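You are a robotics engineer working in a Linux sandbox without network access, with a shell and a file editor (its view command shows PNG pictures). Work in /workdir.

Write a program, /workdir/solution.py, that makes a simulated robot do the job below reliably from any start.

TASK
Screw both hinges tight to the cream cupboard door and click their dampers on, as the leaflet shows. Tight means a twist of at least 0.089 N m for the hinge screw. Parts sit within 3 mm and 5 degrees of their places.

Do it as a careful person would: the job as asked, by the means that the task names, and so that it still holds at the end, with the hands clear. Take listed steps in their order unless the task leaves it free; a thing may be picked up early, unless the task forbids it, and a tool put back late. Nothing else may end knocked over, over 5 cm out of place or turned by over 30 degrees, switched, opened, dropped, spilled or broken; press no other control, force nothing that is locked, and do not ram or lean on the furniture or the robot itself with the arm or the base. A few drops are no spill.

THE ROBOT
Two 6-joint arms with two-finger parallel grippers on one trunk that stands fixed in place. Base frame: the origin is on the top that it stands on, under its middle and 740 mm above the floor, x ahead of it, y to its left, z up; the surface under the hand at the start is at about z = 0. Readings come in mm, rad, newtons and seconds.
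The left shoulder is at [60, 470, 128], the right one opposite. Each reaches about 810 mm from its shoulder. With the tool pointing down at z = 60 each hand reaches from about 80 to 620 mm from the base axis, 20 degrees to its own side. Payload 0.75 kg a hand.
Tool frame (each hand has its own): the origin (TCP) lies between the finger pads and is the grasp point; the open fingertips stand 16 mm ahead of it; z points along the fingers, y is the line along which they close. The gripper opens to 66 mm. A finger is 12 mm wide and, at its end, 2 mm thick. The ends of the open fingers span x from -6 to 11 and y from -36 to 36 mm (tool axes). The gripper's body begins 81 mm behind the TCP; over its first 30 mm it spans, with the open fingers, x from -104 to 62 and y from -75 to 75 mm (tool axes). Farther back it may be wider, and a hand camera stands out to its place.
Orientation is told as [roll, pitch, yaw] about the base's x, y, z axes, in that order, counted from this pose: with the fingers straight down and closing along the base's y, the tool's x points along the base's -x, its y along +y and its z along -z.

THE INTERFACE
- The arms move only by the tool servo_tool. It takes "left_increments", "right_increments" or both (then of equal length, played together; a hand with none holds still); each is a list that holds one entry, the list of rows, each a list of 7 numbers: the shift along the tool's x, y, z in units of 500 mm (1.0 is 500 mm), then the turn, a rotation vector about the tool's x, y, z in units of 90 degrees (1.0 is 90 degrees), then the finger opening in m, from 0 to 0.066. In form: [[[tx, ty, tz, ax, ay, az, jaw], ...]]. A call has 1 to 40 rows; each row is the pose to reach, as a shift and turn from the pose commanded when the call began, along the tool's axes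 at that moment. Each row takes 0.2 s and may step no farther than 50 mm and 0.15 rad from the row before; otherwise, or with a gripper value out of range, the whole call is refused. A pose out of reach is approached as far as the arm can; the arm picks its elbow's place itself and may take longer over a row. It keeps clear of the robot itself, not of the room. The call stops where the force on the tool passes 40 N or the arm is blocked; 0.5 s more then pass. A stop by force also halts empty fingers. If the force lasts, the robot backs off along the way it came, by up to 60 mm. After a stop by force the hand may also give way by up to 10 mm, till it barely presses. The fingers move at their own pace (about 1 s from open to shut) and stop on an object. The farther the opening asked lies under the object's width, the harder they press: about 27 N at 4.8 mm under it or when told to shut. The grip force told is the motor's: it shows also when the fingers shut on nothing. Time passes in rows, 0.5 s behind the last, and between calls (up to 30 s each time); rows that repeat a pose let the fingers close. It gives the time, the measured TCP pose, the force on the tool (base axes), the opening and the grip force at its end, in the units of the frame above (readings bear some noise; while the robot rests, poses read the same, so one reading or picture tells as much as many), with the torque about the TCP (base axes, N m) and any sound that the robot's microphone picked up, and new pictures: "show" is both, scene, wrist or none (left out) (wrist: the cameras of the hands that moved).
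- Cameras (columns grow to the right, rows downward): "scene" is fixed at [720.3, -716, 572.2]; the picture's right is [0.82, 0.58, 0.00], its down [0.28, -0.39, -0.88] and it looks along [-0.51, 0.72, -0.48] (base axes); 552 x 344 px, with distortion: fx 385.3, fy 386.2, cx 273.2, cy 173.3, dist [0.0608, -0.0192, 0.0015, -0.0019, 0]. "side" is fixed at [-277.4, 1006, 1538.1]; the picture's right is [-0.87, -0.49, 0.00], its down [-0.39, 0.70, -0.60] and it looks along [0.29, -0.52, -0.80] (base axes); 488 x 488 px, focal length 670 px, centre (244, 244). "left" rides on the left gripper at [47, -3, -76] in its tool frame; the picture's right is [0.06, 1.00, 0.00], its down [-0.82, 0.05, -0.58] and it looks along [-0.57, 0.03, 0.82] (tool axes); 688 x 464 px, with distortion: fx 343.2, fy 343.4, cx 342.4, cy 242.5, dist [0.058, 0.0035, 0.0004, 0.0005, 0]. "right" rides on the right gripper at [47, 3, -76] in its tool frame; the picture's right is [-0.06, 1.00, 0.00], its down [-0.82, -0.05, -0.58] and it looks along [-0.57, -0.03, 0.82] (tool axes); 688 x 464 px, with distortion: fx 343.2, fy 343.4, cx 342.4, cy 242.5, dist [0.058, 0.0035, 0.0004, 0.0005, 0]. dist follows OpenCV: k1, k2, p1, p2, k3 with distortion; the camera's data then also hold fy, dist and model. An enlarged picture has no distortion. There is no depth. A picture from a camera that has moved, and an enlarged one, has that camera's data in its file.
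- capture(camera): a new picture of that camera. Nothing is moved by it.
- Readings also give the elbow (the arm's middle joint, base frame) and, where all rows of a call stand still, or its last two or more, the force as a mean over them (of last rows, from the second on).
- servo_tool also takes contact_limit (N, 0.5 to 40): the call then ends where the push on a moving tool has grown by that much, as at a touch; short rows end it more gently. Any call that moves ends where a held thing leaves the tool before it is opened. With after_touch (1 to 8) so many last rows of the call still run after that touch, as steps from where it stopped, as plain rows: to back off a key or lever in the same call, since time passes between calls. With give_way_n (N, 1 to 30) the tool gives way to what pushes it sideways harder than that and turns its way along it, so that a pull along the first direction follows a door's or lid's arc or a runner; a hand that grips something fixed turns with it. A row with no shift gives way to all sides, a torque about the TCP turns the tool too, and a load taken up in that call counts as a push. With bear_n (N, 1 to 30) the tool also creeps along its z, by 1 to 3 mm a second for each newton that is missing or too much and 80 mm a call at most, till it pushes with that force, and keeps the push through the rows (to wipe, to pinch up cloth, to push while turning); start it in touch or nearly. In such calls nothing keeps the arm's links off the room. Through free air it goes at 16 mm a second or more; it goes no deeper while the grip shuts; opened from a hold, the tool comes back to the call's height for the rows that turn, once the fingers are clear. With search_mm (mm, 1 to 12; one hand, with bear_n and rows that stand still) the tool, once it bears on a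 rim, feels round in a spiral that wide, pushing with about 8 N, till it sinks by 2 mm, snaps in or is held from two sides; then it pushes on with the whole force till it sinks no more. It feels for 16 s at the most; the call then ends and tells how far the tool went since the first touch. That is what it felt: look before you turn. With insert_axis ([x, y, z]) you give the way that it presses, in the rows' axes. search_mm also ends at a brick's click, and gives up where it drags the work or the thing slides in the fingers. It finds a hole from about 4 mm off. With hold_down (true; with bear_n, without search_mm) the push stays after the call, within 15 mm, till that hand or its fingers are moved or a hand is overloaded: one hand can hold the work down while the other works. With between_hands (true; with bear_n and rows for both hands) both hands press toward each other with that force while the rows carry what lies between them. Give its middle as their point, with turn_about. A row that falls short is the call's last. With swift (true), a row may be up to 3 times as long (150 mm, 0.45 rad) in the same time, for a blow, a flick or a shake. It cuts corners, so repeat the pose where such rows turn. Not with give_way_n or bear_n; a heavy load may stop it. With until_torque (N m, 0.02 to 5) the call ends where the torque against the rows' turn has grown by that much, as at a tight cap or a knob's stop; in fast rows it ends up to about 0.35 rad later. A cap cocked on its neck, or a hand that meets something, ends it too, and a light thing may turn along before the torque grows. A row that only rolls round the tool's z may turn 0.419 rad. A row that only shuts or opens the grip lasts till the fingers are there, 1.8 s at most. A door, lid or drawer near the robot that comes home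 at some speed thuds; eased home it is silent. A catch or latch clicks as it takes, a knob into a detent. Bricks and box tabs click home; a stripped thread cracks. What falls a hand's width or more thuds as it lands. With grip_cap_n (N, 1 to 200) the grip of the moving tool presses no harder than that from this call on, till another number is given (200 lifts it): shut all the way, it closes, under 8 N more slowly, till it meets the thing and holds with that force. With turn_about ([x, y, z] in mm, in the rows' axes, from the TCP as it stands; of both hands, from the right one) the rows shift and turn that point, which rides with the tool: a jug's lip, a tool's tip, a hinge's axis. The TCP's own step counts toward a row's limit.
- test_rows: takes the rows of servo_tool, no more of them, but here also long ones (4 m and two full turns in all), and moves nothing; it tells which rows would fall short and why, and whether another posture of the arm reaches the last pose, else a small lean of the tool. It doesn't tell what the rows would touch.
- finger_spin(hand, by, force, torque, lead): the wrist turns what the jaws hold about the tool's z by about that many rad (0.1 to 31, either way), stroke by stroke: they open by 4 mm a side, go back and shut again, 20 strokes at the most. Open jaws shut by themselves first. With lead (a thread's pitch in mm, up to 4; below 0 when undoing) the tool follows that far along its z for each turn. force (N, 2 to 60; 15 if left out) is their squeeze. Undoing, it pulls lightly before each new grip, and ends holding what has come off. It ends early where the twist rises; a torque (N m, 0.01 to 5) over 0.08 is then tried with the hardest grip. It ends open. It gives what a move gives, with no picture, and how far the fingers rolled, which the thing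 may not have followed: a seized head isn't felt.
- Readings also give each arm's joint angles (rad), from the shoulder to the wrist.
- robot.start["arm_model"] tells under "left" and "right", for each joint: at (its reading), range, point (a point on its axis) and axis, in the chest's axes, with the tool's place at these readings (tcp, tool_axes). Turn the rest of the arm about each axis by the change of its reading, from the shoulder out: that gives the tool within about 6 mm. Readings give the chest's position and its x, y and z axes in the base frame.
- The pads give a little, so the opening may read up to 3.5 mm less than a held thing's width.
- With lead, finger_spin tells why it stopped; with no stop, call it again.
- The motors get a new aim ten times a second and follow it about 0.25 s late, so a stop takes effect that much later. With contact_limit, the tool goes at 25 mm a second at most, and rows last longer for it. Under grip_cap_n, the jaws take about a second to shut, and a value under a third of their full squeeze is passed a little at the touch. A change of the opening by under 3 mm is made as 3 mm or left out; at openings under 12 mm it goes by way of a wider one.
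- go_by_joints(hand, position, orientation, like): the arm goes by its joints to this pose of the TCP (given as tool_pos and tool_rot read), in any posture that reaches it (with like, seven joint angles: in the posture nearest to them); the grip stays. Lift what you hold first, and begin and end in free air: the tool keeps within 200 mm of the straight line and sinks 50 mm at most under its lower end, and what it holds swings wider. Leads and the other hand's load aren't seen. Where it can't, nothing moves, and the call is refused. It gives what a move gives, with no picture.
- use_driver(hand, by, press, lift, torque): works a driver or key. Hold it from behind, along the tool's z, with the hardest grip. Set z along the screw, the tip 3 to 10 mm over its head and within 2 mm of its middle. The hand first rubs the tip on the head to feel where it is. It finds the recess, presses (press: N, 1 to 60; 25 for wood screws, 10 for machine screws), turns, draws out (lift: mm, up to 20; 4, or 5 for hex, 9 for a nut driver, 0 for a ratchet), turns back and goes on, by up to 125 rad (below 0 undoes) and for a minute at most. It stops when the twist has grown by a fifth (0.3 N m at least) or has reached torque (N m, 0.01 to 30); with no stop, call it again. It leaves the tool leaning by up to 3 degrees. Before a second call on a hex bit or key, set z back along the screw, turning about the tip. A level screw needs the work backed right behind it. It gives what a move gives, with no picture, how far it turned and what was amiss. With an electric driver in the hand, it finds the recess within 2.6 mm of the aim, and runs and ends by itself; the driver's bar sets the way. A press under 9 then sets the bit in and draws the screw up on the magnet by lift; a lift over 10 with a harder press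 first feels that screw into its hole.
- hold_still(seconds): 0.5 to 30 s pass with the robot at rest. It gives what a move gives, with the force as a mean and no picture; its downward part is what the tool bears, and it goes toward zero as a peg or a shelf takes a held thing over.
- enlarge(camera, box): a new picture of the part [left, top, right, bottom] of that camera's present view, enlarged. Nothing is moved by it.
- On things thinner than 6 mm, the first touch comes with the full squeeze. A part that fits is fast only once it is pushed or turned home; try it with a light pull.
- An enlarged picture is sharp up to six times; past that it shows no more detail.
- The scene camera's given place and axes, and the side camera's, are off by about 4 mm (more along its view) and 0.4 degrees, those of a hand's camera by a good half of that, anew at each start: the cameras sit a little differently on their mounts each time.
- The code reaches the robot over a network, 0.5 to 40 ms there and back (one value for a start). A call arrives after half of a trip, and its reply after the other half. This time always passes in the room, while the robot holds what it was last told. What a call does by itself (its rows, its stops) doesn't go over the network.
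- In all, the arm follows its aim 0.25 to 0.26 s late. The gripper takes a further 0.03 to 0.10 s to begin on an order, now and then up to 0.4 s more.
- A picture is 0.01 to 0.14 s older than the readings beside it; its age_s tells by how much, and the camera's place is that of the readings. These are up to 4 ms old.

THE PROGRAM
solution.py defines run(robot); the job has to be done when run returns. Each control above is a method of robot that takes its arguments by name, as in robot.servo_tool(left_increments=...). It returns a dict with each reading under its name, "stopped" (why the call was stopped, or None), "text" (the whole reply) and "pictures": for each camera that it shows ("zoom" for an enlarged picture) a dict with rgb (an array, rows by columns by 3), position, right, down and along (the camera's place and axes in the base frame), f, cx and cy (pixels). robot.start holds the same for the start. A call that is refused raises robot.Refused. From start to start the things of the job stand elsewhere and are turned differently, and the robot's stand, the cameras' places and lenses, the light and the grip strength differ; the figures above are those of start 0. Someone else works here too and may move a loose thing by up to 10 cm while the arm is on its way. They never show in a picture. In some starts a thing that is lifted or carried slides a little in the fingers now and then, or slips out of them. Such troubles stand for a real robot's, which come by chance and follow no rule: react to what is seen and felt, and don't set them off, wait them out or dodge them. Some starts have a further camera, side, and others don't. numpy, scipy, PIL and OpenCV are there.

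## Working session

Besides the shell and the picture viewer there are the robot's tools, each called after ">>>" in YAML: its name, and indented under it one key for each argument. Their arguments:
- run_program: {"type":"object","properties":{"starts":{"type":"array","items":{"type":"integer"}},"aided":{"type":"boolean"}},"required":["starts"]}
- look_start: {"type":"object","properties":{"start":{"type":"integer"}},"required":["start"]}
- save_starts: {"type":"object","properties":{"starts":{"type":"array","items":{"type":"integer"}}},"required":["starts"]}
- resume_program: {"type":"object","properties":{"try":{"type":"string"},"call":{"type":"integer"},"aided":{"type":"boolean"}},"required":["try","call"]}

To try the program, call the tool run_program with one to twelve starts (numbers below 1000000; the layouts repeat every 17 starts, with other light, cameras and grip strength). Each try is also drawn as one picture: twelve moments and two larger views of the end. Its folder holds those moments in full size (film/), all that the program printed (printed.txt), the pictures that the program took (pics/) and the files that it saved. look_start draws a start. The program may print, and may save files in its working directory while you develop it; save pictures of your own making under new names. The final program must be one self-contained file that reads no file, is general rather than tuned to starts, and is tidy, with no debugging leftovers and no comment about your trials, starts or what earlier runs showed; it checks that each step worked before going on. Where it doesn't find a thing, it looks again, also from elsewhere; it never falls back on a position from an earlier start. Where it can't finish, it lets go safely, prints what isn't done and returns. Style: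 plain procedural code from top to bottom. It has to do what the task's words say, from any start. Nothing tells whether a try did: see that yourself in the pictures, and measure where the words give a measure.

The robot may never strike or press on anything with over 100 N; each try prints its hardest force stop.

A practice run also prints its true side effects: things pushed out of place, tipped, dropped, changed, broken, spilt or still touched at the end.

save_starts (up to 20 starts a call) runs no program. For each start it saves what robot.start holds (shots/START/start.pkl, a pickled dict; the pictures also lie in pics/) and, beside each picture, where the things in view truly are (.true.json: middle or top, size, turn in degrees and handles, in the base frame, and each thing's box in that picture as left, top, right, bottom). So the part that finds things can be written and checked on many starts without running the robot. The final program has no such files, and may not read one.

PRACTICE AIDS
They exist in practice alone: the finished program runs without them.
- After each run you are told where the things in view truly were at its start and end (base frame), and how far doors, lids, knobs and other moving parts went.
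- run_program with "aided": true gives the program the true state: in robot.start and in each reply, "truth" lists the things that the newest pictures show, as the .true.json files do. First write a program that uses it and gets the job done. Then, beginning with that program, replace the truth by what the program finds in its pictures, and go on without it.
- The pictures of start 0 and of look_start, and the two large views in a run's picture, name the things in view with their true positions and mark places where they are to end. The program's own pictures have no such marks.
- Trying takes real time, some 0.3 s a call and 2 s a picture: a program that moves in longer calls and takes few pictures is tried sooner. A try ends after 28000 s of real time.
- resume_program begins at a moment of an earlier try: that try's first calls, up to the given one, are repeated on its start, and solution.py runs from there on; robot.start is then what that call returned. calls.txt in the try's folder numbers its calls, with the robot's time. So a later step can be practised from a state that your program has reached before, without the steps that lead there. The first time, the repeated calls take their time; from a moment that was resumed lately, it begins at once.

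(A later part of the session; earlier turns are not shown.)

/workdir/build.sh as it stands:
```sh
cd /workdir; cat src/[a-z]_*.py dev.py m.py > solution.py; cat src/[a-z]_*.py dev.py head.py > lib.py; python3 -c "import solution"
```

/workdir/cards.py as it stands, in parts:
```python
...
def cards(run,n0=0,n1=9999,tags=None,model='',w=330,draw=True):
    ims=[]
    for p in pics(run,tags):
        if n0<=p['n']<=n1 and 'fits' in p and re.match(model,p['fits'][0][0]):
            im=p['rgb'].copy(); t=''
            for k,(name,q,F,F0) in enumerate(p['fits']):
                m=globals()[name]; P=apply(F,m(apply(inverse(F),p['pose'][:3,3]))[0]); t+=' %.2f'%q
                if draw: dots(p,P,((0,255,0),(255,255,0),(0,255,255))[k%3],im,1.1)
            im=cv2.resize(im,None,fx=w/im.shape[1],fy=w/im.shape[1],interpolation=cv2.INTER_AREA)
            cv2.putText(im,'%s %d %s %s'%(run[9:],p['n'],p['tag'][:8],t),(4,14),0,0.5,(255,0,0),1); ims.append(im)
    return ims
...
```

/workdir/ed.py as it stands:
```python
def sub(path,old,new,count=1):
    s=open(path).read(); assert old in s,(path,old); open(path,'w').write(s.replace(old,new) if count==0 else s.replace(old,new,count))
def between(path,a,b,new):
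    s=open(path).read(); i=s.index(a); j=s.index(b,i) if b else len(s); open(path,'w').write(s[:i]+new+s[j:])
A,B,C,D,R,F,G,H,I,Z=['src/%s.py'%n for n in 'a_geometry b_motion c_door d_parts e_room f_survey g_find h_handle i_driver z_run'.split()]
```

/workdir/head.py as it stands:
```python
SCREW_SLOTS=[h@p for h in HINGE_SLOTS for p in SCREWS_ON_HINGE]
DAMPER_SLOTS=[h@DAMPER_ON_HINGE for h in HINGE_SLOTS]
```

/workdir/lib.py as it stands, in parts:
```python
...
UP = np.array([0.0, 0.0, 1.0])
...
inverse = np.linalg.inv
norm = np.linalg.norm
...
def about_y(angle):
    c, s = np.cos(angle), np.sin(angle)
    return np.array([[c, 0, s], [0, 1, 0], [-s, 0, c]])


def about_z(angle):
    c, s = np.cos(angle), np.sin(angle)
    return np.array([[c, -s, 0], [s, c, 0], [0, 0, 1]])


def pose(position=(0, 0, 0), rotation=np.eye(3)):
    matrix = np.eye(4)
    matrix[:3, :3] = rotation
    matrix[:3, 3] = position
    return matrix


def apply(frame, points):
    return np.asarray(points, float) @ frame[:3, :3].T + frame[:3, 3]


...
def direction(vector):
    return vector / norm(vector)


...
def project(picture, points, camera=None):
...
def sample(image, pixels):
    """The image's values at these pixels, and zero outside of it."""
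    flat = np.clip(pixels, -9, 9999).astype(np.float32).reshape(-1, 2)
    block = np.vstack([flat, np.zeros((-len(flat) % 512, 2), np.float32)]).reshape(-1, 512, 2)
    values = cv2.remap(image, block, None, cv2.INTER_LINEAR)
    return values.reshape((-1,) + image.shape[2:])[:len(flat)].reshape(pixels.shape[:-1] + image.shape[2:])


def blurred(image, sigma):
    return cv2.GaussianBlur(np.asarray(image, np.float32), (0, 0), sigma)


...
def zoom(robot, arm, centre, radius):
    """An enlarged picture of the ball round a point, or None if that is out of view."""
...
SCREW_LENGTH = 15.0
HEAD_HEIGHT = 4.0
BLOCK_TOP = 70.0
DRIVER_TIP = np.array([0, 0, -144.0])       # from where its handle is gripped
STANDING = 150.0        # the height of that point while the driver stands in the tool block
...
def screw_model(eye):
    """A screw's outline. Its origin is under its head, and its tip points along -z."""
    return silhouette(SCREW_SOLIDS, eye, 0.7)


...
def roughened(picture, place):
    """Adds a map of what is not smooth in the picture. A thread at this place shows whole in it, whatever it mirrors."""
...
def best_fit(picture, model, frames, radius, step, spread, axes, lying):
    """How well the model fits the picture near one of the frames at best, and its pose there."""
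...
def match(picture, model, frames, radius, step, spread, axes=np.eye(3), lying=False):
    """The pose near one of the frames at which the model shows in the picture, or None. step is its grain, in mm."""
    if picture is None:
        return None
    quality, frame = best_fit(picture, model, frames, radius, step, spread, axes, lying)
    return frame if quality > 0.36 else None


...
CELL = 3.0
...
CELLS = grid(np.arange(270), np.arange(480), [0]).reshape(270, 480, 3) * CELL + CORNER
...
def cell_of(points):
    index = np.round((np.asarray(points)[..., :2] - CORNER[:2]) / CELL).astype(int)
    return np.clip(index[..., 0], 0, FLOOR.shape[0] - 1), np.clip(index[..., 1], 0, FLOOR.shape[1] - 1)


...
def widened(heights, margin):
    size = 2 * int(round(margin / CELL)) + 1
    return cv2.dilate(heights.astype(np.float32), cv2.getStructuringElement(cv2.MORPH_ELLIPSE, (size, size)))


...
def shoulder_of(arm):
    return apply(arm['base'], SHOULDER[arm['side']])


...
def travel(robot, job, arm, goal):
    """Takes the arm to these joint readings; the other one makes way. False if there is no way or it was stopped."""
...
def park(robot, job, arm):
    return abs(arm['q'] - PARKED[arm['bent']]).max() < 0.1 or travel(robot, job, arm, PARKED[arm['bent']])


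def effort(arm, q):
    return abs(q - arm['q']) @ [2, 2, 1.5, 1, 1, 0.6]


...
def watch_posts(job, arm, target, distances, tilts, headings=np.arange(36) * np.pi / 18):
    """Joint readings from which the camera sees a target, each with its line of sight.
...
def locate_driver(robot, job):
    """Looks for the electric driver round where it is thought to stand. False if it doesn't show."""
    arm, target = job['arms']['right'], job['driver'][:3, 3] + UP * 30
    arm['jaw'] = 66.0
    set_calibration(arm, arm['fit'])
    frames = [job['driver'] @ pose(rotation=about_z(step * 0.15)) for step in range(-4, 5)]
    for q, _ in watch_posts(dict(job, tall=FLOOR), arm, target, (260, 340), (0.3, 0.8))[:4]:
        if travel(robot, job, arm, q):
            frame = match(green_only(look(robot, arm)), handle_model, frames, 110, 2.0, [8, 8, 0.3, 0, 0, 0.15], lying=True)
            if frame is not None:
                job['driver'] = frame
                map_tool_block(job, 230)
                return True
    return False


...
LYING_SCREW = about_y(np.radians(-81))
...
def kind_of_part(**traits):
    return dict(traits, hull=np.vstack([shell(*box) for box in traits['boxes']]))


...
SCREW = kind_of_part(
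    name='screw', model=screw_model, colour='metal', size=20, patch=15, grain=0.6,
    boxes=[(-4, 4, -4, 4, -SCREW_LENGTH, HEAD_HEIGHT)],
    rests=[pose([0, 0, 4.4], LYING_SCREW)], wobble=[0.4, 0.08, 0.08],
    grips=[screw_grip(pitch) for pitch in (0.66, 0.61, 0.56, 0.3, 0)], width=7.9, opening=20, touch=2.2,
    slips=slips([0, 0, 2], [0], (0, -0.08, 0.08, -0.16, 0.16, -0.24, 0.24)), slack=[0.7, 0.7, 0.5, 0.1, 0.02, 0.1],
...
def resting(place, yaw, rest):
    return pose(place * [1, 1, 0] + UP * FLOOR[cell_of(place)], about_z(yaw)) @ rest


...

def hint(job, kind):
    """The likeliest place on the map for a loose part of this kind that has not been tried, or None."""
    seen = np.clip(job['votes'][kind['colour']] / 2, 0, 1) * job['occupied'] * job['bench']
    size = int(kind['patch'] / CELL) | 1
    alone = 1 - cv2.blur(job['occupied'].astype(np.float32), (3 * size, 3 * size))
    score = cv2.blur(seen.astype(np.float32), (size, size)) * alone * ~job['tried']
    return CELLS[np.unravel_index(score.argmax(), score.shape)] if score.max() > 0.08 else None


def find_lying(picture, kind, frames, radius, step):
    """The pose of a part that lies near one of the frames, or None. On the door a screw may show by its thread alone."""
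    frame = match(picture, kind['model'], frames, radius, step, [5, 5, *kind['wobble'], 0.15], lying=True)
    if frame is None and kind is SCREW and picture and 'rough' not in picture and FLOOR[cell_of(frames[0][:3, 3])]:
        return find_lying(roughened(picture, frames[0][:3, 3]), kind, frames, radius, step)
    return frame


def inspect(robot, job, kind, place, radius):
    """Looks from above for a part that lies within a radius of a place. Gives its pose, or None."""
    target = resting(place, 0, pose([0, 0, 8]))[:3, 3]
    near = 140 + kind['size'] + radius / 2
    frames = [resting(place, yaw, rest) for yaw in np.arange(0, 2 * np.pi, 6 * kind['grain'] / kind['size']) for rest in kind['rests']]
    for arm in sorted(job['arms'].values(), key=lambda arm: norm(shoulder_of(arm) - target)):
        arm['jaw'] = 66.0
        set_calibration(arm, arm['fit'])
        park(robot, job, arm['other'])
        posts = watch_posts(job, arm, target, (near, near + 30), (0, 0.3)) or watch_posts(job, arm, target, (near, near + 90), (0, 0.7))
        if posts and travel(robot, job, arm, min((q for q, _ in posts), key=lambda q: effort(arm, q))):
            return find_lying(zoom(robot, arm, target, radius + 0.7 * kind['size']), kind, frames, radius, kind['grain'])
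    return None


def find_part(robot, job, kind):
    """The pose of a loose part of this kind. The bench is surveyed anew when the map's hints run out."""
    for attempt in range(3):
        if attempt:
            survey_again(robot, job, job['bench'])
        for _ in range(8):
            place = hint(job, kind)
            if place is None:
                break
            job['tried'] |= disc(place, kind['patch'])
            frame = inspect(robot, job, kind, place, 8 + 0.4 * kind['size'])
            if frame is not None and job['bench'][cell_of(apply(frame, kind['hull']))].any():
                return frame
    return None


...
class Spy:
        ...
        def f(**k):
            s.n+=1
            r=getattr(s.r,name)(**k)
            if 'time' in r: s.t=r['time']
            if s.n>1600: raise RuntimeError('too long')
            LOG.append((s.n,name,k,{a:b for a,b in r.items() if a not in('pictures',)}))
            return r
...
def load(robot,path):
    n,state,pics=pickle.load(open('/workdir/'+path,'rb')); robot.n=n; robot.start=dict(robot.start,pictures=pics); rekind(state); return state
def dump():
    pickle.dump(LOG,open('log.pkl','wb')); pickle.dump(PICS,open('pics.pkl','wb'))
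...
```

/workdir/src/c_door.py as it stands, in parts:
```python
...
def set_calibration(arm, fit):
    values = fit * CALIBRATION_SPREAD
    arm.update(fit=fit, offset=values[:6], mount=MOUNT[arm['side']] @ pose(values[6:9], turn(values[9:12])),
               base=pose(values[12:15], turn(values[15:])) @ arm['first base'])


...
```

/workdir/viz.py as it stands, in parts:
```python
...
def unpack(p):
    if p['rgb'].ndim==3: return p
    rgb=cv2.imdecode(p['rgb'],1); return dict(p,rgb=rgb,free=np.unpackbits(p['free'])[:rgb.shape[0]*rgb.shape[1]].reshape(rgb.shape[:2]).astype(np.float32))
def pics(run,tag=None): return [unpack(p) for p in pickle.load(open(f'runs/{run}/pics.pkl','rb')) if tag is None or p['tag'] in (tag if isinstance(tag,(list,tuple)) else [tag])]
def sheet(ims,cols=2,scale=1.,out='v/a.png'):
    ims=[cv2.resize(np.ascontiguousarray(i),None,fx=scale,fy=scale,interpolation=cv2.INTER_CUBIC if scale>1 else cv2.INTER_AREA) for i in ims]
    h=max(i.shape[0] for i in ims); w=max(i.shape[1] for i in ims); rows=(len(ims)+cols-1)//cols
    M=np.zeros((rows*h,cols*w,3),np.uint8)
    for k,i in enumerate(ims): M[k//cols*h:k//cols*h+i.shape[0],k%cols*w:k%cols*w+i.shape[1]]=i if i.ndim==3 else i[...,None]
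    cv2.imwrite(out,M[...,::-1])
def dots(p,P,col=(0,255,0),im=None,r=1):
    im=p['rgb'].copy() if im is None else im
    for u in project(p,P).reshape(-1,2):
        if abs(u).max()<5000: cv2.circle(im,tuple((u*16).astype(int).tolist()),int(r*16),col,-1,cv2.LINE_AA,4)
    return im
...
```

View /workdir/v/a.png

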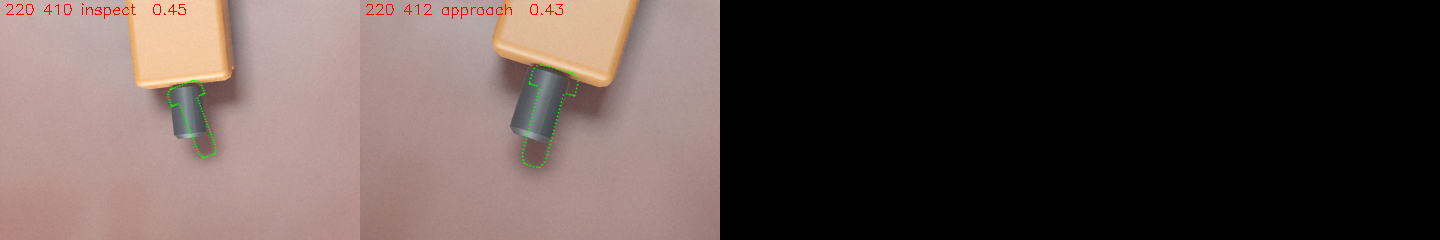

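```bash
cd /workdir && cat > t.py <<'E'
from viz import *
S=[]
for run in sorted(glob.glob('runs/055_*'))+sorted(glob.glob('runs/050_*')):
    run=run[5:]; L={n:r for n,nm,k,r in pickle.load(open(f'runs/{run}/log.pkl','rb'))}
    door=[t for r in L.values() for t in r.get('truth') or [] if t['name']=='cupboard door'][0]['centre']
    for p in pickle.load(open(f'runs/{run}/pics.pkl','rb')):
        if p['tag'] in('inspect','approach') and p.get('fits') and p['fits'][0][0]=='screw_model':
            sc=[np.array(t['centre'])-[door[0],door[1],0] for t in L[p['n']].get('truth') or [] if t['name']=='hinge screw']
            S.append(dict(p,run=run,screws=sc))
pickle.dump(S,open('screwpics.pkl','wb'))
for tag in ('inspect','approach'):
    t=[];f=[]
    for p in S:
        if p['tag']!=tag: continue
        _,q,F,F0=p['fits'][0]; d=min([norm((apply(F,[0,0,-5.5])-s)[:2]) for s in p['screws']]+[99])
        (t if d<8 else f).append(q)
    print(tag,len(t),np.sort(t)[:24],len(f),np.sort(f)[-24:])
E
python3 t.py
```

```text
inspect 156 [0.18 0.2  0.23 0.24 0.25 0.25 0.25 0.26 0.26 0.26 0.27 0.27 0.29 0.29 0.33 0.33 0.33 0.34 0.34 0.35 0.36 0.37 0.38 0.39] 352 [0.4  0.4  0.4  0.4  0.4  0.41 0.41 0.41 0.41 0.42 0.42 0.42 0.43 0.43 0.43 0.43 0.44 0.44 0.44 0.44 0.45 0.45 0.46 0.46]
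approach 147 [0.24 0.24 0.26 0.29 0.32 0.34 0.36 0.37 0.38 0.41 0.42 0.42 0.43 0.43 0.44 0.44 0.44 0.45 0.45 0.47 0.47 0.47 0.48 0.48] 46 [0.29 0.29 0.29 0.29 0.29 0.29 0.29 0.3  0.3  0.31 0.32 0.32 0.33 0.33 0.33 0.34 0.36 0.36 0.37 0.37 0.38 0.4  0.41 0.43]
```

```bash
cd /workdir && cat > t.py <<'E'
from viz import *
S=pickle.load(open('screwpics.pkl','rb'))
def card(p,w=190):
    p=unpack(p); _,q,F,F0=p['fits'][0]; im=p['rgb'].copy()
    dots(p,apply(F,screw_model(apply(inverse(F),p['pose'][:3,3]))[0])[::2],(0,255,0),im,1.0)
    u=project(p,apply(F,[0,0,-5.5])).reshape(2); h=int(17*p['f']/norm(F[:3,3]-p['pose'][:3,3]))
    im=cv2.resize(cv2.getRectSubPix(im,(2*h,2*h),(float(u[0]),float(u[1]))),(w,w),interpolation=cv2.INTER_AREA)
    cv2.putText(im,'%s %d %s %.2f'%(p['run'][9:],p['n'],p['tag'][0],q),(2,12),0,0.45,(255,0,0),1); return im
T=[];Fa=[]
for p in S:
    _,q,F,F0=p['fits'][0]; d=min([norm((apply(F,[0,0,-5.5])-s)[:2]) for s in p['screws']]+[99])
    if d<8:
        if not p['run'].endswith('220') or p['n']<430: T.append((q,p))
    else: Fa.append((q,p))
T.sort(key=lambda x:x[0]); Fa.sort(key=lambda x:-x[0])
print(np.percentile([q for q,_ in T],[2,5,10,25,50]))
sheet([card(p) for _,p in T[:24]]+[card(p) for _,p in Fa[:48:2]],8)
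E
python3 t.py
```

```text
[0.31 0.38 0.44 0.51 0.57]
```

View /workdir/v/a.png

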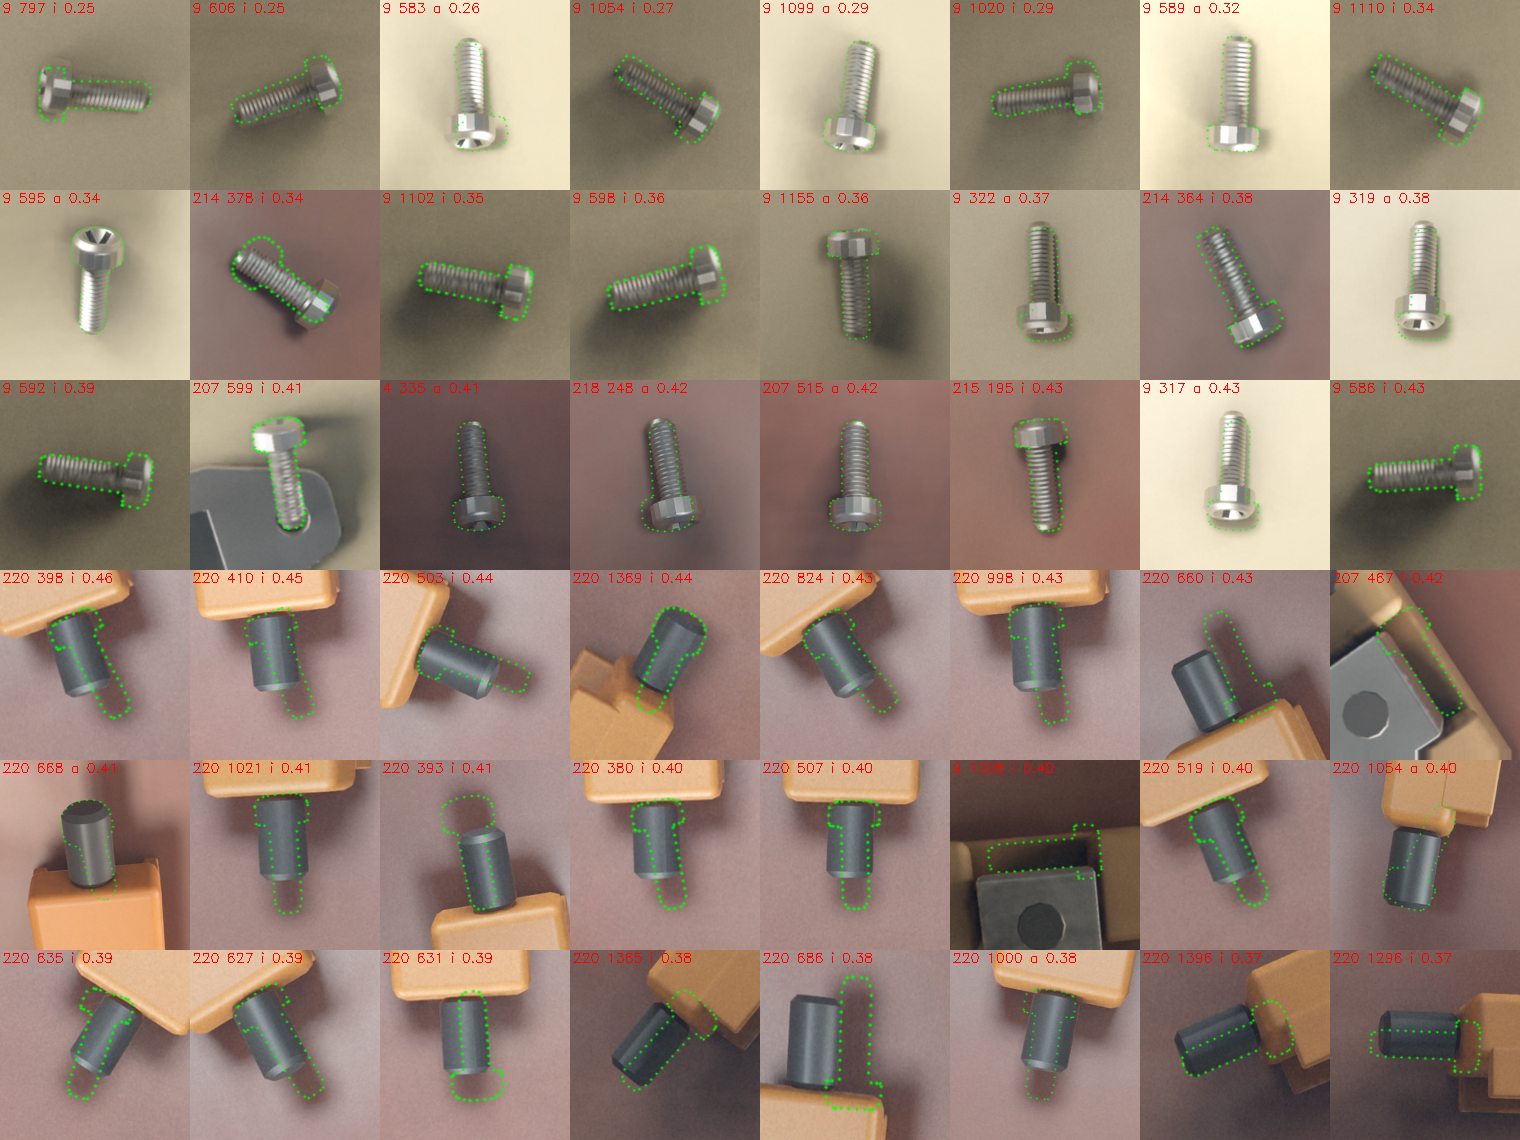

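```bash
cd /workdir && cat > t.py <<'E'
from viz import *
S=pickle.load(open('screwpics.pkl','rb'))
def thread(picture, frame):
    toward = direction(apply(inverse(frame), picture['pose'][:3, 3]) * [1, 1, 0])
    lines = [np.outer(np.arange(-13, -3, 0.1), UP) + 2.3 * about_z(angle) @ toward for angle in (-0.7,-0.35, 0, 0.35,0.7)]
    shade = np.log(sample(blurred(picture['rgb'][..., 1], 1.0), project(picture, apply(frame, np.array(lines)))) + 12)
    ripple = shade - ndimage.gaussian_filter1d(shade, 4)
    return np.median(np.median(abs(ripple),axis=1)), np.sort(np.median(abs(ripple),axis=1))[-2]
T=[];Fa=[]
for p in S:
    p=unpack(p)
    for _,q,F,F0 in p['fits'][:1]:
        d=min([norm((apply(F,[0,0,-5.5])-s)[:2]) for s in p['screws']]+[99])
        if d<8:
            if not p['run'].endswith('220') or p['n']<430: T.append((*thread(p,F),q,int(p['run'][9:]),p['n']))
        elif q>0.25: Fa.append((*thread(p,F),q,int(p['run'][9:]),p['n']))
T=np.array(T);Fa=np.array(Fa); np.set_printoptions(precision=3)
for k in (0,1):
    print(np.sort(T[:,k])[:12],np.percentile(T[:,k],[10,50])); print(np.sort(Fa[:,k])[-12:],np.percentile(Fa[:,k],[50,90]))
print(T[np.argsort(T[:,0])[:5]]); print(Fa[np.argsort(Fa[:,0])[-6:]])
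E
python3 t.py
```

```text
[0.012 0.013 0.014 0.014 0.014 0.014 0.015 0.015 0.015 0.016 0.016 0.017] [0.021 0.042]
[0.009 0.009 0.009 0.009 0.009 0.01  0.01  0.01  0.01  0.011 0.011 0.014] [0.005 0.008]
[0.015 0.016 0.016 0.017 0.019 0.019 0.02  0.02  0.02  0.02  0.02  0.021] [0.027 0.052]
[0.009 0.01  0.01  0.01  0.01  0.01  0.01  0.011 0.011 0.011 0.012 0.014] [0.006 0.009]
[[  0.012   0.019   0.34    9.    595.   ]
 [  0.013   0.022   0.563 209.    242.   ]
 [  0.014   0.022   0.699 207.    370.   ]
 [  0.014   0.016   0.571   4.    263.   ]
 [  0.014   0.015   0.668 209.    244.   ]]
[[   0.01     0.01     0.286  220.     684.   ]
 [   0.01     0.012    0.314  220.    1294.   ]
 [   0.01     0.011    0.26   214.     842.   ]
 [   0.011    0.011    0.297  220.     526.   ]
 [   0.011    0.011    0.365  220.     534.   ]
 [   0.014    0.014    0.326  220.    1372.   ]]
```

```bash
cd /workdir && cat > t.py <<'E'
from viz import *
S=pickle.load(open('screwpics.pkl','rb'))
per=np.arange(0.6,1.4,0.025)
def thread(picture, frame):
    toward = direction(apply(inverse(frame), picture['pose'][:3, 3]) * [1, 1, 0]); z=np.arange(-13.5, -2.5, 0.05)
    lines = [np.outer(z, UP) + 2.3 * about_z(angle) @ toward for angle in np.linspace(-0.7,0.7,9)]
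    shade = np.log(sample(picture['rgb'][..., 1].astype(np.float32), project(picture, apply(frame, np.array(lines)))) + 12)
    ripple = np.clip(shade - ndimage.gaussian_filter1d(shade, 10),-0.1,0.1)
    A=abs((ripple*np.hanning(len(z)))@np.exp(2j*np.pi*z[:,None]/per))/len(z)*4
    a=np.median(A,0)
    return a.max(),per[a.argmax()],a[(per>0.85)&(per<1.15)].max(), a.max()/np.median(a)
T=[];Fa=[]
for p in S:
    p=unpack(p)
    for _,q,F,F0 in p['fits'][:1]:
        d=min([norm((apply(F,[0,0,-5.5])-s)[:2]) for s in p['screws']]+[99])
        if d<8:
            if not p['run'].endswith('220') or p['n']<430: T.append((*thread(p,F),q,int(p['run'][9:]),p['n']))
        elif q>0.25: Fa.append((*thread(p,F),q,int(p['run'][9:]),p['n']))
T=np.array(T);Fa=np.array(Fa); np.set_printoptions(precision=3)
print(np.percentile(T[:,1],[0,2,10,50,90,98,100]))
for k in (0,2,3):
    print(np.sort(T[:,k])[:12],np.percentile(T[:,k],[10,50])); print(np.sort(Fa[:,k])[-12:],np.percentile(Fa[:,k],[50,90]))
print(T[np.argsort(T[:,0])[:5]]); print(Fa[np.argsort(Fa[:,0])[-4:]])
E
python3 t.py
```

```text
[0.75  0.775 0.8   0.8   0.85  0.9   1.05 ]
[0.023 0.024 0.024 0.028 0.03  0.03  0.031 0.031 0.032 0.032 0.032 0.034] [0.042 0.085]
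[0.03  0.031 0.032 0.032 0.032 0.033 0.033 0.034 0.034 0.036 0.037 0.038] [0.01  0.025]
[0.009 0.018 0.018 0.019 0.022 0.023 0.024 0.024 0.025 0.025 0.026 0.026] [0.033 0.066]
[0.02  0.021 0.021 0.021 0.021 0.023 0.024 0.024 0.024 0.025 0.026 0.027] [0.009 0.019]
[1.392 1.409 1.451 1.826 1.861 1.883 1.991 2.144 2.147 2.154 2.173 2.219] [2.988 7.583]
[2.376 2.38  2.485 2.521 2.524 2.606 2.663 2.666 2.711 2.716 2.851 2.999] [1.519 2.099]
[[  0.023   0.975   0.023   1.451   0.563 209.    242.   ]
 [  0.024   0.9     0.024   1.861   0.551   8.    236.   ]
 [  0.024   0.8     0.018   3.229   0.668 209.    244.   ]
 [  0.028   0.825   0.027   3.166   0.538  13.    412.   ]
 [  0.03    0.825   0.025   6.021   0.699 207.    370.   ]]
[[   0.034    1.375    0.011    2.663    0.278  220.     651.   ]
 [   0.036    1.375    0.017    2.716    0.277  220.    1363.   ]
 [   0.037    1.375    0.019    2.851    0.297  220.     700.   ]
 [   0.038    1.375    0.021    2.999    0.257  220.    1129.   ]]
```

```bash
cd /workdir && cat > t.py <<'E'
from viz import *
S=pickle.load(open('screwpics.pkl','rb'))
def thread_contrast(picture, frame):
    toward, along = direction(apply(inverse(frame), picture['pose'][:3, 3]) * [1, 1, 0]), np.arange(-13.5, -2.5, 0.05)
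    lines = [np.outer(along, UP) + 2.3 * about_z(angle) @ toward for angle in np.linspace(-0.7, 0.7, 9)]
    shade = np.log(sample(picture['rgb'][..., 1] + np.float32(12), project(picture, apply(frame, lines))))
    ripple = np.clip(shade - ndimage.gaussian_filter1d(shade, 10), -0.1, 0.1) * np.hanning(len(along))
    return 4 * np.median(abs(ripple @ np.exp(2j * np.pi * along[:, None] / [0.76, 0.8, 0.84])), 0).max() / len(along)
T=[];Fa=[]
for p in S:
    p=unpack(p)
    for k,(_,q,F,F0) in enumerate(p['fits']):
        d=min([norm((apply(F,[0,0,-5.5])-s)[:2]) for s in p['screws']]+[99])
        if d<8:
            if not p['run'].endswith('220') or p['n']<430: T.append((thread_contrast(p,F),q,int(p['run'][9:]),p['n'],k))
        elif q>0.2: Fa.append((thread_contrast(p,F),q,int(p['run'][9:]),p['n'],k))
T=np.array(T);Fa=np.array(Fa); np.set_printoptions(precision=3)
print(T[np.argsort(T[:,0])[:10]]); print(Fa[np.argsort(Fa[:,0])[-5:]])
s=lambda X:X[:,1]+10*np.minimum(X[:,0],0.035)
print(np.sort(s(T))[:12],np.sort(s(Fa))[-12:])
E
python3 t.py
```

```text
[[  0.021   0.563 209.    242.      0.   ]
 [  0.022   0.551   8.    236.      0.   ]
 [  0.023   0.577 206.    419.      0.   ]
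 [  0.024   0.668 209.    244.      0.   ]
 [  0.028   0.538  13.    412.      0.   ]
 [  0.029   0.428   9.    586.      0.   ]
 [  0.029   0.579 207.    255.      0.   ]
 [  0.029   0.699 207.    370.      0.   ]
 [  0.029   0.647 205.    355.      0.   ]
 [  0.03    0.547   9.    643.      0.   ]]
[[   0.023    0.456  220.     511.       0.   ]
 [     nan    0.343  220.    1292.       0.   ]
 [     nan    0.238  220.    1237.       0.   ]
 [     nan    0.303  220.     780.       0.   ]
 [     nan    0.211  214.     860.       0.   ]]
[0.597 0.602 0.613 0.616 0.643 0.644 0.673 0.686 0.69  0.69  0.702 0.707] [0.569 0.578 0.578 0.589 0.601 0.602 0.607 0.688   nan   nan   nan   nan]/workdir/t.py:6: RuntimeWarning: divide by zero encountered in log
  shade = np.log(sample(picture['rgb'][..., 1] + np.float32(12), project(picture, apply(frame, lines))))
/workdir/t.py:7: RuntimeWarning: invalid value encountered in subtract
  ripple = np.clip(shade - ndimage.gaussian_filter1d(shade, 10), -0.1, 0.1) * np.hanning(len(along))
```

```bash
cd /workdir && rm -rf src_old6 && cp -r src src_old6 && python3 - <<'E'
from ed import *
between(G,"def find_lying","def inspect",'''def thread_contrast(picture, frame):
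    """How clearly the stripes of a thread show along the shank of a screw at this pose."""
    toward, along = direction(apply(inverse(frame), picture['pose'][:3, 3]) * [1, 1, 0]), np.arange(-13.5, -2.5, 0.05)
    lines = [np.outer(along, UP) + 2.3 * about_z(angle) @ toward for angle in np.linspace(-0.7, 0.7, 9)]
    shade = np.log(sample(picture['rgb'][..., 1].astype(np.float32), project(picture, apply(frame, lines))) + 12)
    ripple = np.clip(shade - ndimage.gaussian_filter1d(shade, 10), -0.1, 0.1) * np.hanning(len(along))
    waves = np.exp(2j * np.pi * along[:, None] / (THREAD_PITCH * np.array([0.95, 1, 1.05])))
    return 4 * np.median(abs(ripple @ waves), 0).max() / len(along)


def find_lying(picture, kind, frames, radius, step):
    """The pose of a part that lies near one of the frames, or None. A screw is also told by its thread."""
    spread = [5, 5, *kind['wobble'], 0.15]
    if kind is not SCREW or picture is None:
        return match(picture, kind['model'], frames, radius, step, spread, lying=True)
    for view in (picture, roughened(picture, frames[0][:3, 3])):
        quality, frame = best_fit(view, screw_model, frames, radius, step, spread, np.eye(3), True)
        if quality + min(10 * thread_contrast(picture, frame), 0.28) > 0.63:
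            return frame
    return None


''')
sub(D,"HEAD_HEIGHT = 4.0\n","HEAD_HEIGHT = 4.0\nTHREAD_PITCH = 0.8\n")
sub(G,"rests=[pose([0, 0, 4.4], LYING_SCREW)],","rests=[pose([0, 0, 4.4], LYING_SCREW), pose([0, 0, 10.5], about_y(-0.9))],")
sub(G,"""            return find_lying(zoom(robot, arm, target, radius + 0.7 * kind['size']), kind, frames, radius, kind['grain'])
""","""            frame = find_lying(zoom(robot, arm, target, radius + 0.7 * kind['size']), kind, frames, radius, kind['grain'])
            return frame if frame is not None and job['bench'][cell_of(apply(frame, kind['hull']))].any() else None
""")
sub(G,"if frame is not None and job['bench'][cell_of(apply(frame, kind['hull']))].any():\n                return frame","if frame is not None:\n                return frame")
E
sh build.sh; cat > t.py <<'E'
from viz import *
import time
S=pickle.load(open('screwpics.pkl','rb')); res={}; ims=[]; t0=time.time(); k=0
for p in S:
    if p['tag']!='inspect': continue
    k+=1; F0=p['fits'][0][3]; place=F0[:3,3]*[1,1,0]
    near=[s for s in p['screws'] if norm((s-place)[:2])<20]
    lean=bool(near) and near[0][2]>7 and p['run'].endswith('220')
    if not lean and k%3: continue
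    p=unpack(p); kind=SCREW
    frames = [resting(place, yaw, rest) for yaw in np.arange(0, 2 * np.pi, 6 * kind['grain'] / kind['size']) for rest in kind['rests']]
    F=find_lying(p,kind,frames,16,0.6)
    key=('lean' if lean else 'true' if near else 'none', 'miss' if F is None else 'steep' if F[2,2]>0.4 else 'flat')
    res[key]=res.get(key,0)+1
    if key in (('true','steep'),('none','steep'),('none','flat'),('true','miss')) or lean:
        if lean and F is not None: print(p['n'],apply(F,[0,0,-5.5]),F[:3,2],near[0])
        im=p['rgb'].copy()
        if F is not None: dots(p,apply(F,screw_model(apply(inverse(F),p['pose'][:3,3]))[0])[::2],(0,255,0),im,1.5)
        im=cv2.resize(im,(250,170),interpolation=cv2.INTER_AREA); cv2.putText(im,'%s %d %s %s'%(p['run'][9:],p['n'],*key),(2,12),0,0.45,(255,0,0),1); ims.append(im)
print(res,time.time()-t0); sheet(ims[:36],6)
E
python3 t.py
```

```text
441 [-144.81 -177.87    5.92] [0.43 0.42 0.8 ] [-145. -179.    9.]
445 [-145.18 -178.21    6.25] [0.46 0.44 0.77] [-145. -179.    9.]
453 [-145.2  -178.18    6.49] [0.45 0.44 0.78] [-145. -179.    9.]
572 [-145.38 -178.04    6.27] [0.45 0.44 0.78] [-145. -179.    9.]
612 [-145.82 -178.12    5.97] [0.45 0.45 0.77] [-145. -179.    9.]
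772 [-145.15 -178.17    6.16] [0.45 0.44 0.78] [-145. -179.    9.]
995 [-144.91 -178.09    6.55] [0.43 0.49 0.76] [-145. -179.    9.]
1252 [-145.31 -178.04    6.82] [0.45 0.46 0.77] [-145. -179.    9.]
{('true', 'flat'): 42, ('none', 'miss'): 117, ('true', 'steep'): 3, ('lean', 'steep'): 8, ('lean', 'miss'): 8, ('none', 'steep'): 1} 66.60719990730286
```

View /workdir/v/a.png

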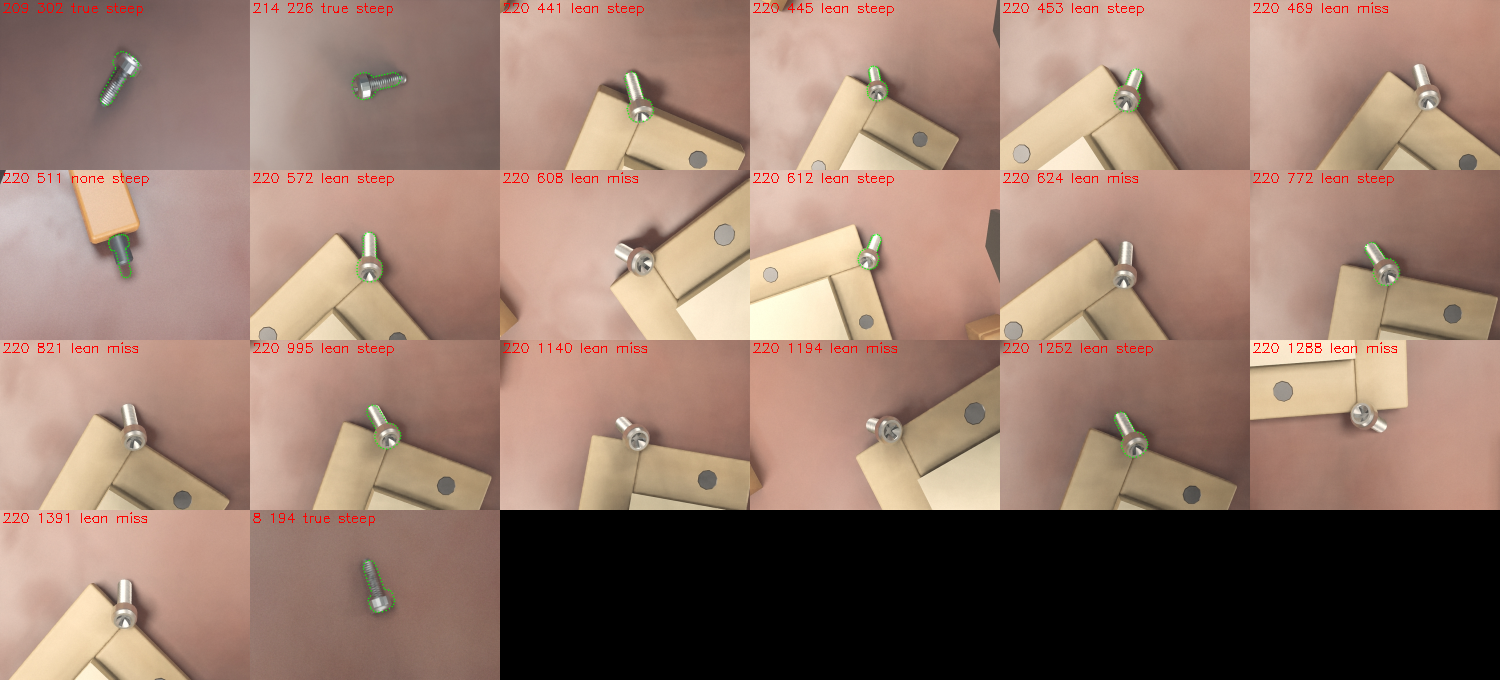

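```bash
cd /workdir && python3 - <<'E'
from ed import *
sub(G,"pose([0, 0, 10.5], about_y(-0.9))","pose([0, 0, 13], about_y(-0.68))")
sub('t.py',"    res[key]=","    if lean: print(p['n'],[(round(q,2),round(thread_contrast(p,f),3)) for q,f in (best_fit(v,screw_model,frames,16,0.6,[5,5,0.4,0.08,0.08,0.15],np.eye(3),True) for v in (p,roughened(p,place)))],end=' ')\n    res[key]=")
sub('t.py',"if lean and F is not None: print(p['n'],apply(F,[0,0,-5.5]),F[:3,2],near[0])","if lean: print('' if F is None else (apply(F,[0,0,-5.5]),F[:3,2]))")
sub('t.py',"k%3","k%2")
E
sh build.sh; python3 t.py
```

```text
441 [(np.float64(0.6), np.float64(0.026)), (np.float64(0.49), np.float64(0.026))] (array([-145.43, -178.2 ,    8.54]), array([0.42, 0.42, 0.81]))
445 [(np.float64(0.62), np.float64(0.003)), (np.float64(0.49), np.float64(0.003))] (array([-145.25, -178.08,    8.56]), array([0.44, 0.44, 0.78]))
453 [(np.float64(0.65), np.float64(0.006)), (np.float64(0.48), np.float64(0.004))] (array([-145.4 , -177.88,    8.89]), array([0.44, 0.43, 0.79]))
469 [(np.float64(0.23), np.float64(0.003)), (np.float64(0.36), np.float64(0.002))] 
572 [(np.float64(0.61), np.float64(0.006)), (np.float64(0.42), np.float64(0.004))] (array([-145.45, -178.3 ,    8.66]), array([0.44, 0.43, 0.79]))
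608 [(np.float64(0.62), np.float64(0.007)), (np.float64(0.46), np.float64(0.005))] (array([-145.14, -178.37,    8.89]), array([0.45, 0.43, 0.78]))
612 [(np.float64(0.65), np.float64(0.003)), (np.float64(0.49), np.float64(0.003))] (array([-145.71, -178.27,    8.52]), array([0.44, 0.43, 0.79]))
624 [(np.float64(0.54), np.float64(0.009)), (np.float64(0.44), np.float64(0.006))] 
772 [(np.float64(0.59), np.float64(0.009)), (np.float64(0.53), np.float64(0.008))] (array([-145.11, -178.38,    8.9 ]), array([0.44, 0.43, 0.79]))
821 [(np.float64(0.59), np.float64(0.005)), (np.float64(0.5), np.float64(0.004))] (array([-145.39, -178.24,    8.71]), array([0.44, 0.43, 0.79]))
995 [(np.float64(0.6), np.float64(0.007)), (np.float64(0.55), np.float64(0.009))] (array([-145.19, -178.21,    9.24]), array([0.44, 0.43, 0.79]))
1140 [(np.float64(0.59), np.float64(0.006)), (np.float64(0.54), np.float64(0.006))] (array([-144.91, -178.31,    9.02]), array([0.44, 0.46, 0.77]))
1194 [(np.float64(0.59), np.float64(0.005)), (np.float64(0.52), np.float64(0.006))] (array([-144.96, -178.65,    8.78]), array([0.45, 0.45, 0.77]))
1252 [(np.float64(0.59), np.float64(0.01)), (np.float64(0.51), np.float64(0.011))] (array([-145.37, -178.47,    9.47]), array([0.44, 0.44, 0.78]))
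1288 [(np.float64(0.57), np.float64(0.006)), (np.float64(0.57), np.float64(0.005))] 
1391 [(np.float64(0.6), np.float64(0.005)), (np.float64(0.48), np.float64(0.002))] (array([-145.24, -178.2 ,    8.85]), array([0.44, 0.42, 0.79]))
{('true', 'flat'): 68, ('none', 'miss'): 171, ('true', 'steep'): 3, ('true', 'miss'): 3, ('lean', 'steep'): 13, ('lean', 'miss'): 3, ('none', 'steep'): 1} 101.17439651489258
```

```bash
cd /workdir && python3 - <<'E'
from ed import *
sub(G,"if quality + min(10 * thread_contrast(picture, frame), 0.28) > 0.63:","if quality > (0.34 if thread_contrast(picture, frame) > 0.026 else 0.51):")
s=open('t.py').read().split('\n'); s=[l for l in s if not l.strip().startswith('if lean: print')]
open('t.py','w').write('\n'.join(s).replace(" or lean:"," or key==('lean','miss'):"))
E
sh build.sh; python3 t.py
```

```text
{('true', 'flat'): 68, ('none', 'miss'): 158, ('none', 'steep'): 14, ('true', 'steep'): 4, ('true', 'miss'): 2, ('lean', 'steep'): 15, ('lean', 'miss'): 1} 86.54760336875916
```

View /workdir/v/a.png

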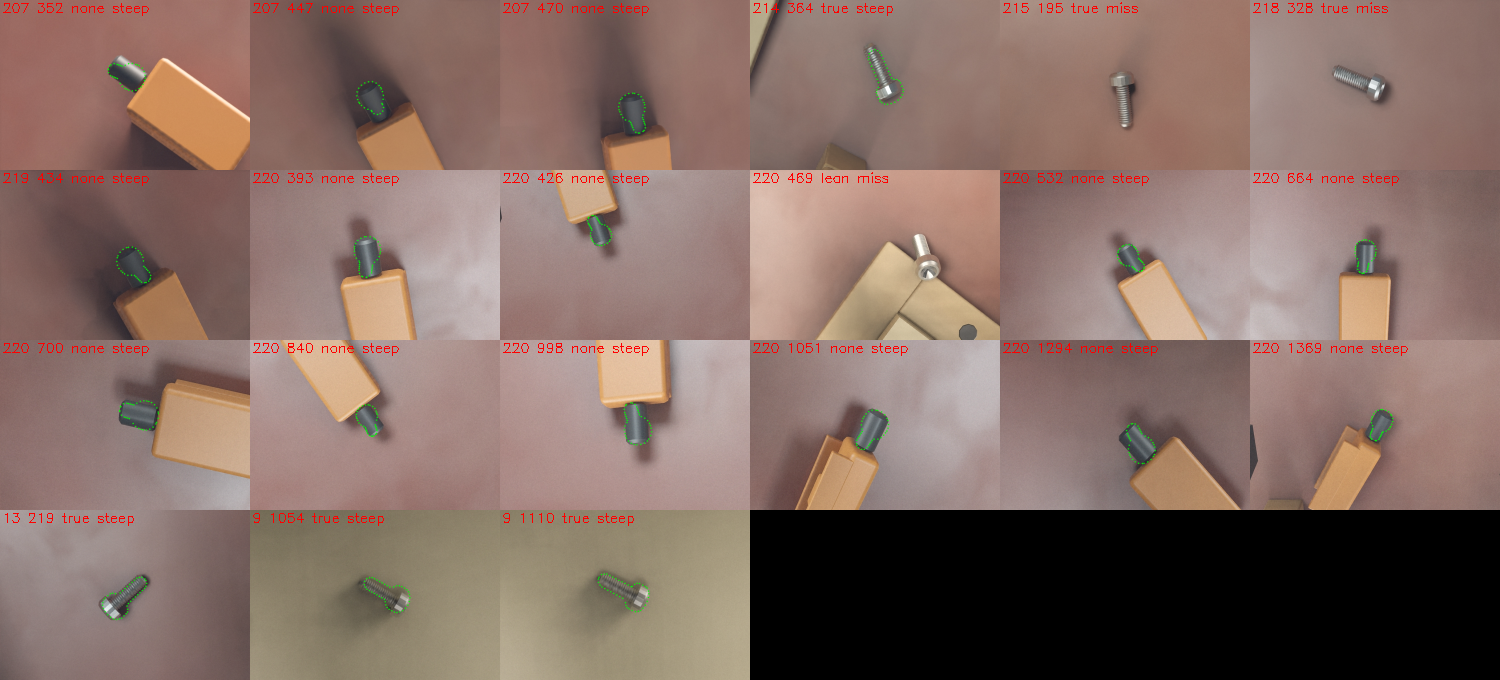

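```bash
cd /workdir && python3 - <<'E'
from ed import *
sub(G,"rests=[pose([0, 0, 4.4], LYING_SCREW), pose([0, 0, 13], about_y(-0.68))],","rests=[pose([0, 0, 4.4], LYING_SCREW)], odd_rests=[pose([0, 0, 13], about_y(-0.68))],")
sub(G,"return dict(traits, hull=","return dict({'odd_rests': []}, **traits, hull=")
between(G,"def hint(","def thread_contrast",'''def whereabouts(job, kind):
    """The cells on which a loose part of this kind may lie. Metal that sticks out of a damper is its plunger."""
    return job['bench'] & ((widened(job['votes']['orange'] * job['occupied'] > 0, 14) == 0) | (kind is not SCREW))


def hint(job, kind):
    """The likeliest place on the map for a loose part of this kind that has not been tried, or None."""
    seen = np.clip(job['votes'][kind['colour']] / 2, 0, 1) * job['occupied'] * whereabouts(job, kind)
    size = int(kind['patch'] / CELL) | 1
    alone = 1 - cv2.blur(job['occupied'].astype(np.float32), (3 * size, 3 * size))
    score = cv2.blur(seen.astype(np.float32), (size, size)) * alone * ~job['tried']
    return CELLS[np.unravel_index(score.argmax(), score.shape)] if score.max() > 0.08 else None


''')
between(G,"def inspect(","def find_part",'''def recognise(job, picture, kind, place, radius):
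    """The pose of a part that the picture shows within a radius of a place, lying as usual or in an odd way, or None."""
    for rests in filter(None, (kind['rests'], kind['odd_rests'])):
        frames = [resting(place, yaw, rest) for yaw in np.arange(0, 2 * np.pi, 6 * kind['grain'] / kind['size']) for rest in rests]
        frame = find_lying(picture, kind, frames, radius, kind['grain'])
        if frame is not None and whereabouts(job, kind)[cell_of(apply(frame, kind['hull']))].any():
            return frame
    return None


def inspect(robot, job, kind, place, radius):
    """Looks from above for a part that lies within a radius of a place. Gives its pose, or None."""
    target = resting(place, 0, pose([0, 0, 8]))[:3, 3]
    near = 140 + kind['size'] + radius / 2
    for arm in sorted(job['arms'].values(), key=lambda arm: norm(shoulder_of(arm) - target)):
        arm['jaw'] = 66.0
        set_calibration(arm, arm['fit'])
        park(robot, job, arm['other'])
        posts = watch_posts(job, arm, target, (near, near + 30), (0, 0.3)) or watch_posts(job, arm, target, (near, near + 90), (0, 0.7))
        if posts and travel(robot, job, arm, min((q for q, _ in posts), key=lambda q: effort(arm, q))):
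            return recognise(job, zoom(robot, arm, target, radius + 0.7 * kind['size']), kind, place, radius)
    return None


''')
E
sh build.sh; cat > t.py <<'E'
from viz import *
B=[]
for run in sorted(glob.glob('runs/055_*'))+sorted(glob.glob('runs/050_*')):
    run=run[5:]; L={n:r for n,nm,k,r in pickle.load(open(f'runs/{run}/log.pkl','rb'))}
    door=[t for r in L.values() for t in r.get('truth') or [] if t['name']=='cupboard door'][0]['centre']
    for p in pickle.load(open(f'runs/{run}/pics.pkl','rb')):
        if p['tag']=='sight_bit' and p.get('fits'):
            tr=L[p['n']].get('truth') or []; off=np.array([door[0],door[1],0])
            sh=[t for t in tr if t['name'].endswith('shaft')]; sc=[np.array(t['centre'])-off for t in tr if t['name']=='hinge screw']
            B.append(dict(p,run=run,tip=np.array(sh[0]['pivot'])-off if sh else None,shaft=sh[0] if sh else None,screws=sc))
pickle.dump(B,open('bitpics.pkl','wb')); print(len(B),B[0]['shaft'],[(f[0],f[1]) for f in B[0]['fits']])
E
python3 t.py; sed -n '/^def zoom/,/^def /p' src/c_door.py; sed -n '/^def peaks/,/^def /p;/^def edge_normals/,/^def /p;/^def sample/,/^def /p' src/c_door.py
```

```text
365 {'name': 'electric cross screwdriver shaft', 'centre': [335.0, -92.0, 103.0], 'moves': 'turns', 'axis': [-0.02, -0.05, 1.0], 'pivot': [336.0, -90.0, 54.0], 'now': -185.5, 'shut_open': [0.0, 360.0]} [('head_model', np.float64(0.5517859631690426)), ('bit_model', np.float64(0.6264802038669587))]
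def zoom(robot, arm, centre, radius):
    """An enlarged picture of the ball round a point, or None if that is out of view."""
    lens, camera = robot.start['pictures'][arm['side']], camera_now(arm)
    middle = project(lens, centre, camera)
    half = max(39.0, lens['f'] * radius / max((centre - camera[:3, 3]) @ camera[:3, 2], 30))
    size = np.array(lens['rgb'].shape[1::-1])
    if np.any(middle < 0) or np.any(middle > size):
        return None
    half = np.minimum([1.48 * half, half], size / 2)
    middle = np.clip(middle, half, size - half)
    box = np.r_[middle - half, middle + half].round().astype(int).tolist()
    return dress(robot.enlarge(camera=arm['side'], box=box)['pictures']['zoom'], arm)


# ---------------------------------------------------------------- the door, and calibration on it

DOOR_HALF = np.array([123.0, 173.0])
DOOR_TOP = 18.0
BORES = np.array([[-100.5, 100.0, DOOR_TOP], [-100.5, -100.0, DOOR_TOP]])
BORE_RADIUS = 17.4
SCREW_PLACES = np.array([[6.0, 24.0, 0.0], [6.0, -24.0, 0.0]])       # from the middle of a cup
PILOTS = (BORES[:, None] + SCREW_PLACES).reshape(-1, 3)
CALIBRATION_SPREAD = np.r_[[0.04] * 6, [3, 3, 5, 0.005, 0.005, 0.005], [60, 60, 5, 0.008, 0.008, 0.05]]


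def ring(centre, radius, count):
def sample(image, pixels):
    """The image's values at these pixels, and zero outside of it."""
    flat = np.clip(pixels, -9, 9999).astype(np.float32).reshape(-1, 2)
    block = np.vstack([flat, np.zeros((-len(flat) % 512, 2), np.float32)]).reshape(-1, 512, 2)
    values = cv2.remap(image, block, None, cv2.INTER_LINEAR)
    return values.reshape((-1,) + image.shape[2:])[:len(flat)].reshape(pixels.shape[:-1] + image.shape[2:])


def blurred(image, sigma):
def edge_normals(picture, points, normals, tangents, camera=None):
    """The pixels of edge points and the edges' normals in the picture."""
    pixels = project(picture, points, camera)
    along = project(picture, points + 0.3 * tangents, camera) - pixels
    across = np.stack([along[..., 1], -along[..., 0]], -1) / (norm(along, axis=-1)[..., None] + 1e-9)
    side = ((project(picture, points + 0.3 * normals, camera) - pixels) * across).sum(-1)
    return pixels, across * np.where(side < 0, -1, 1)[..., None]


def peaks(strength, offsets):
def peaks(strength, offsets):
    """For each row the offset of its highest value, finer than the sampling, and that value."""
    best = np.clip(strength.argmax(1), 1, len(offsets) - 2)
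    a, b, c = (strength[np.arange(len(best)), best + k] for k in (-1, 0, 1))
    fine = np.clip(0.5 * (a - c) / np.minimum(a - 2 * b + c, -1e-6), -1, 1)
    return offsets[best] + fine * (offsets[1] - offsets[0]), b


def find_pilots(picture, camera, green, cream):
```

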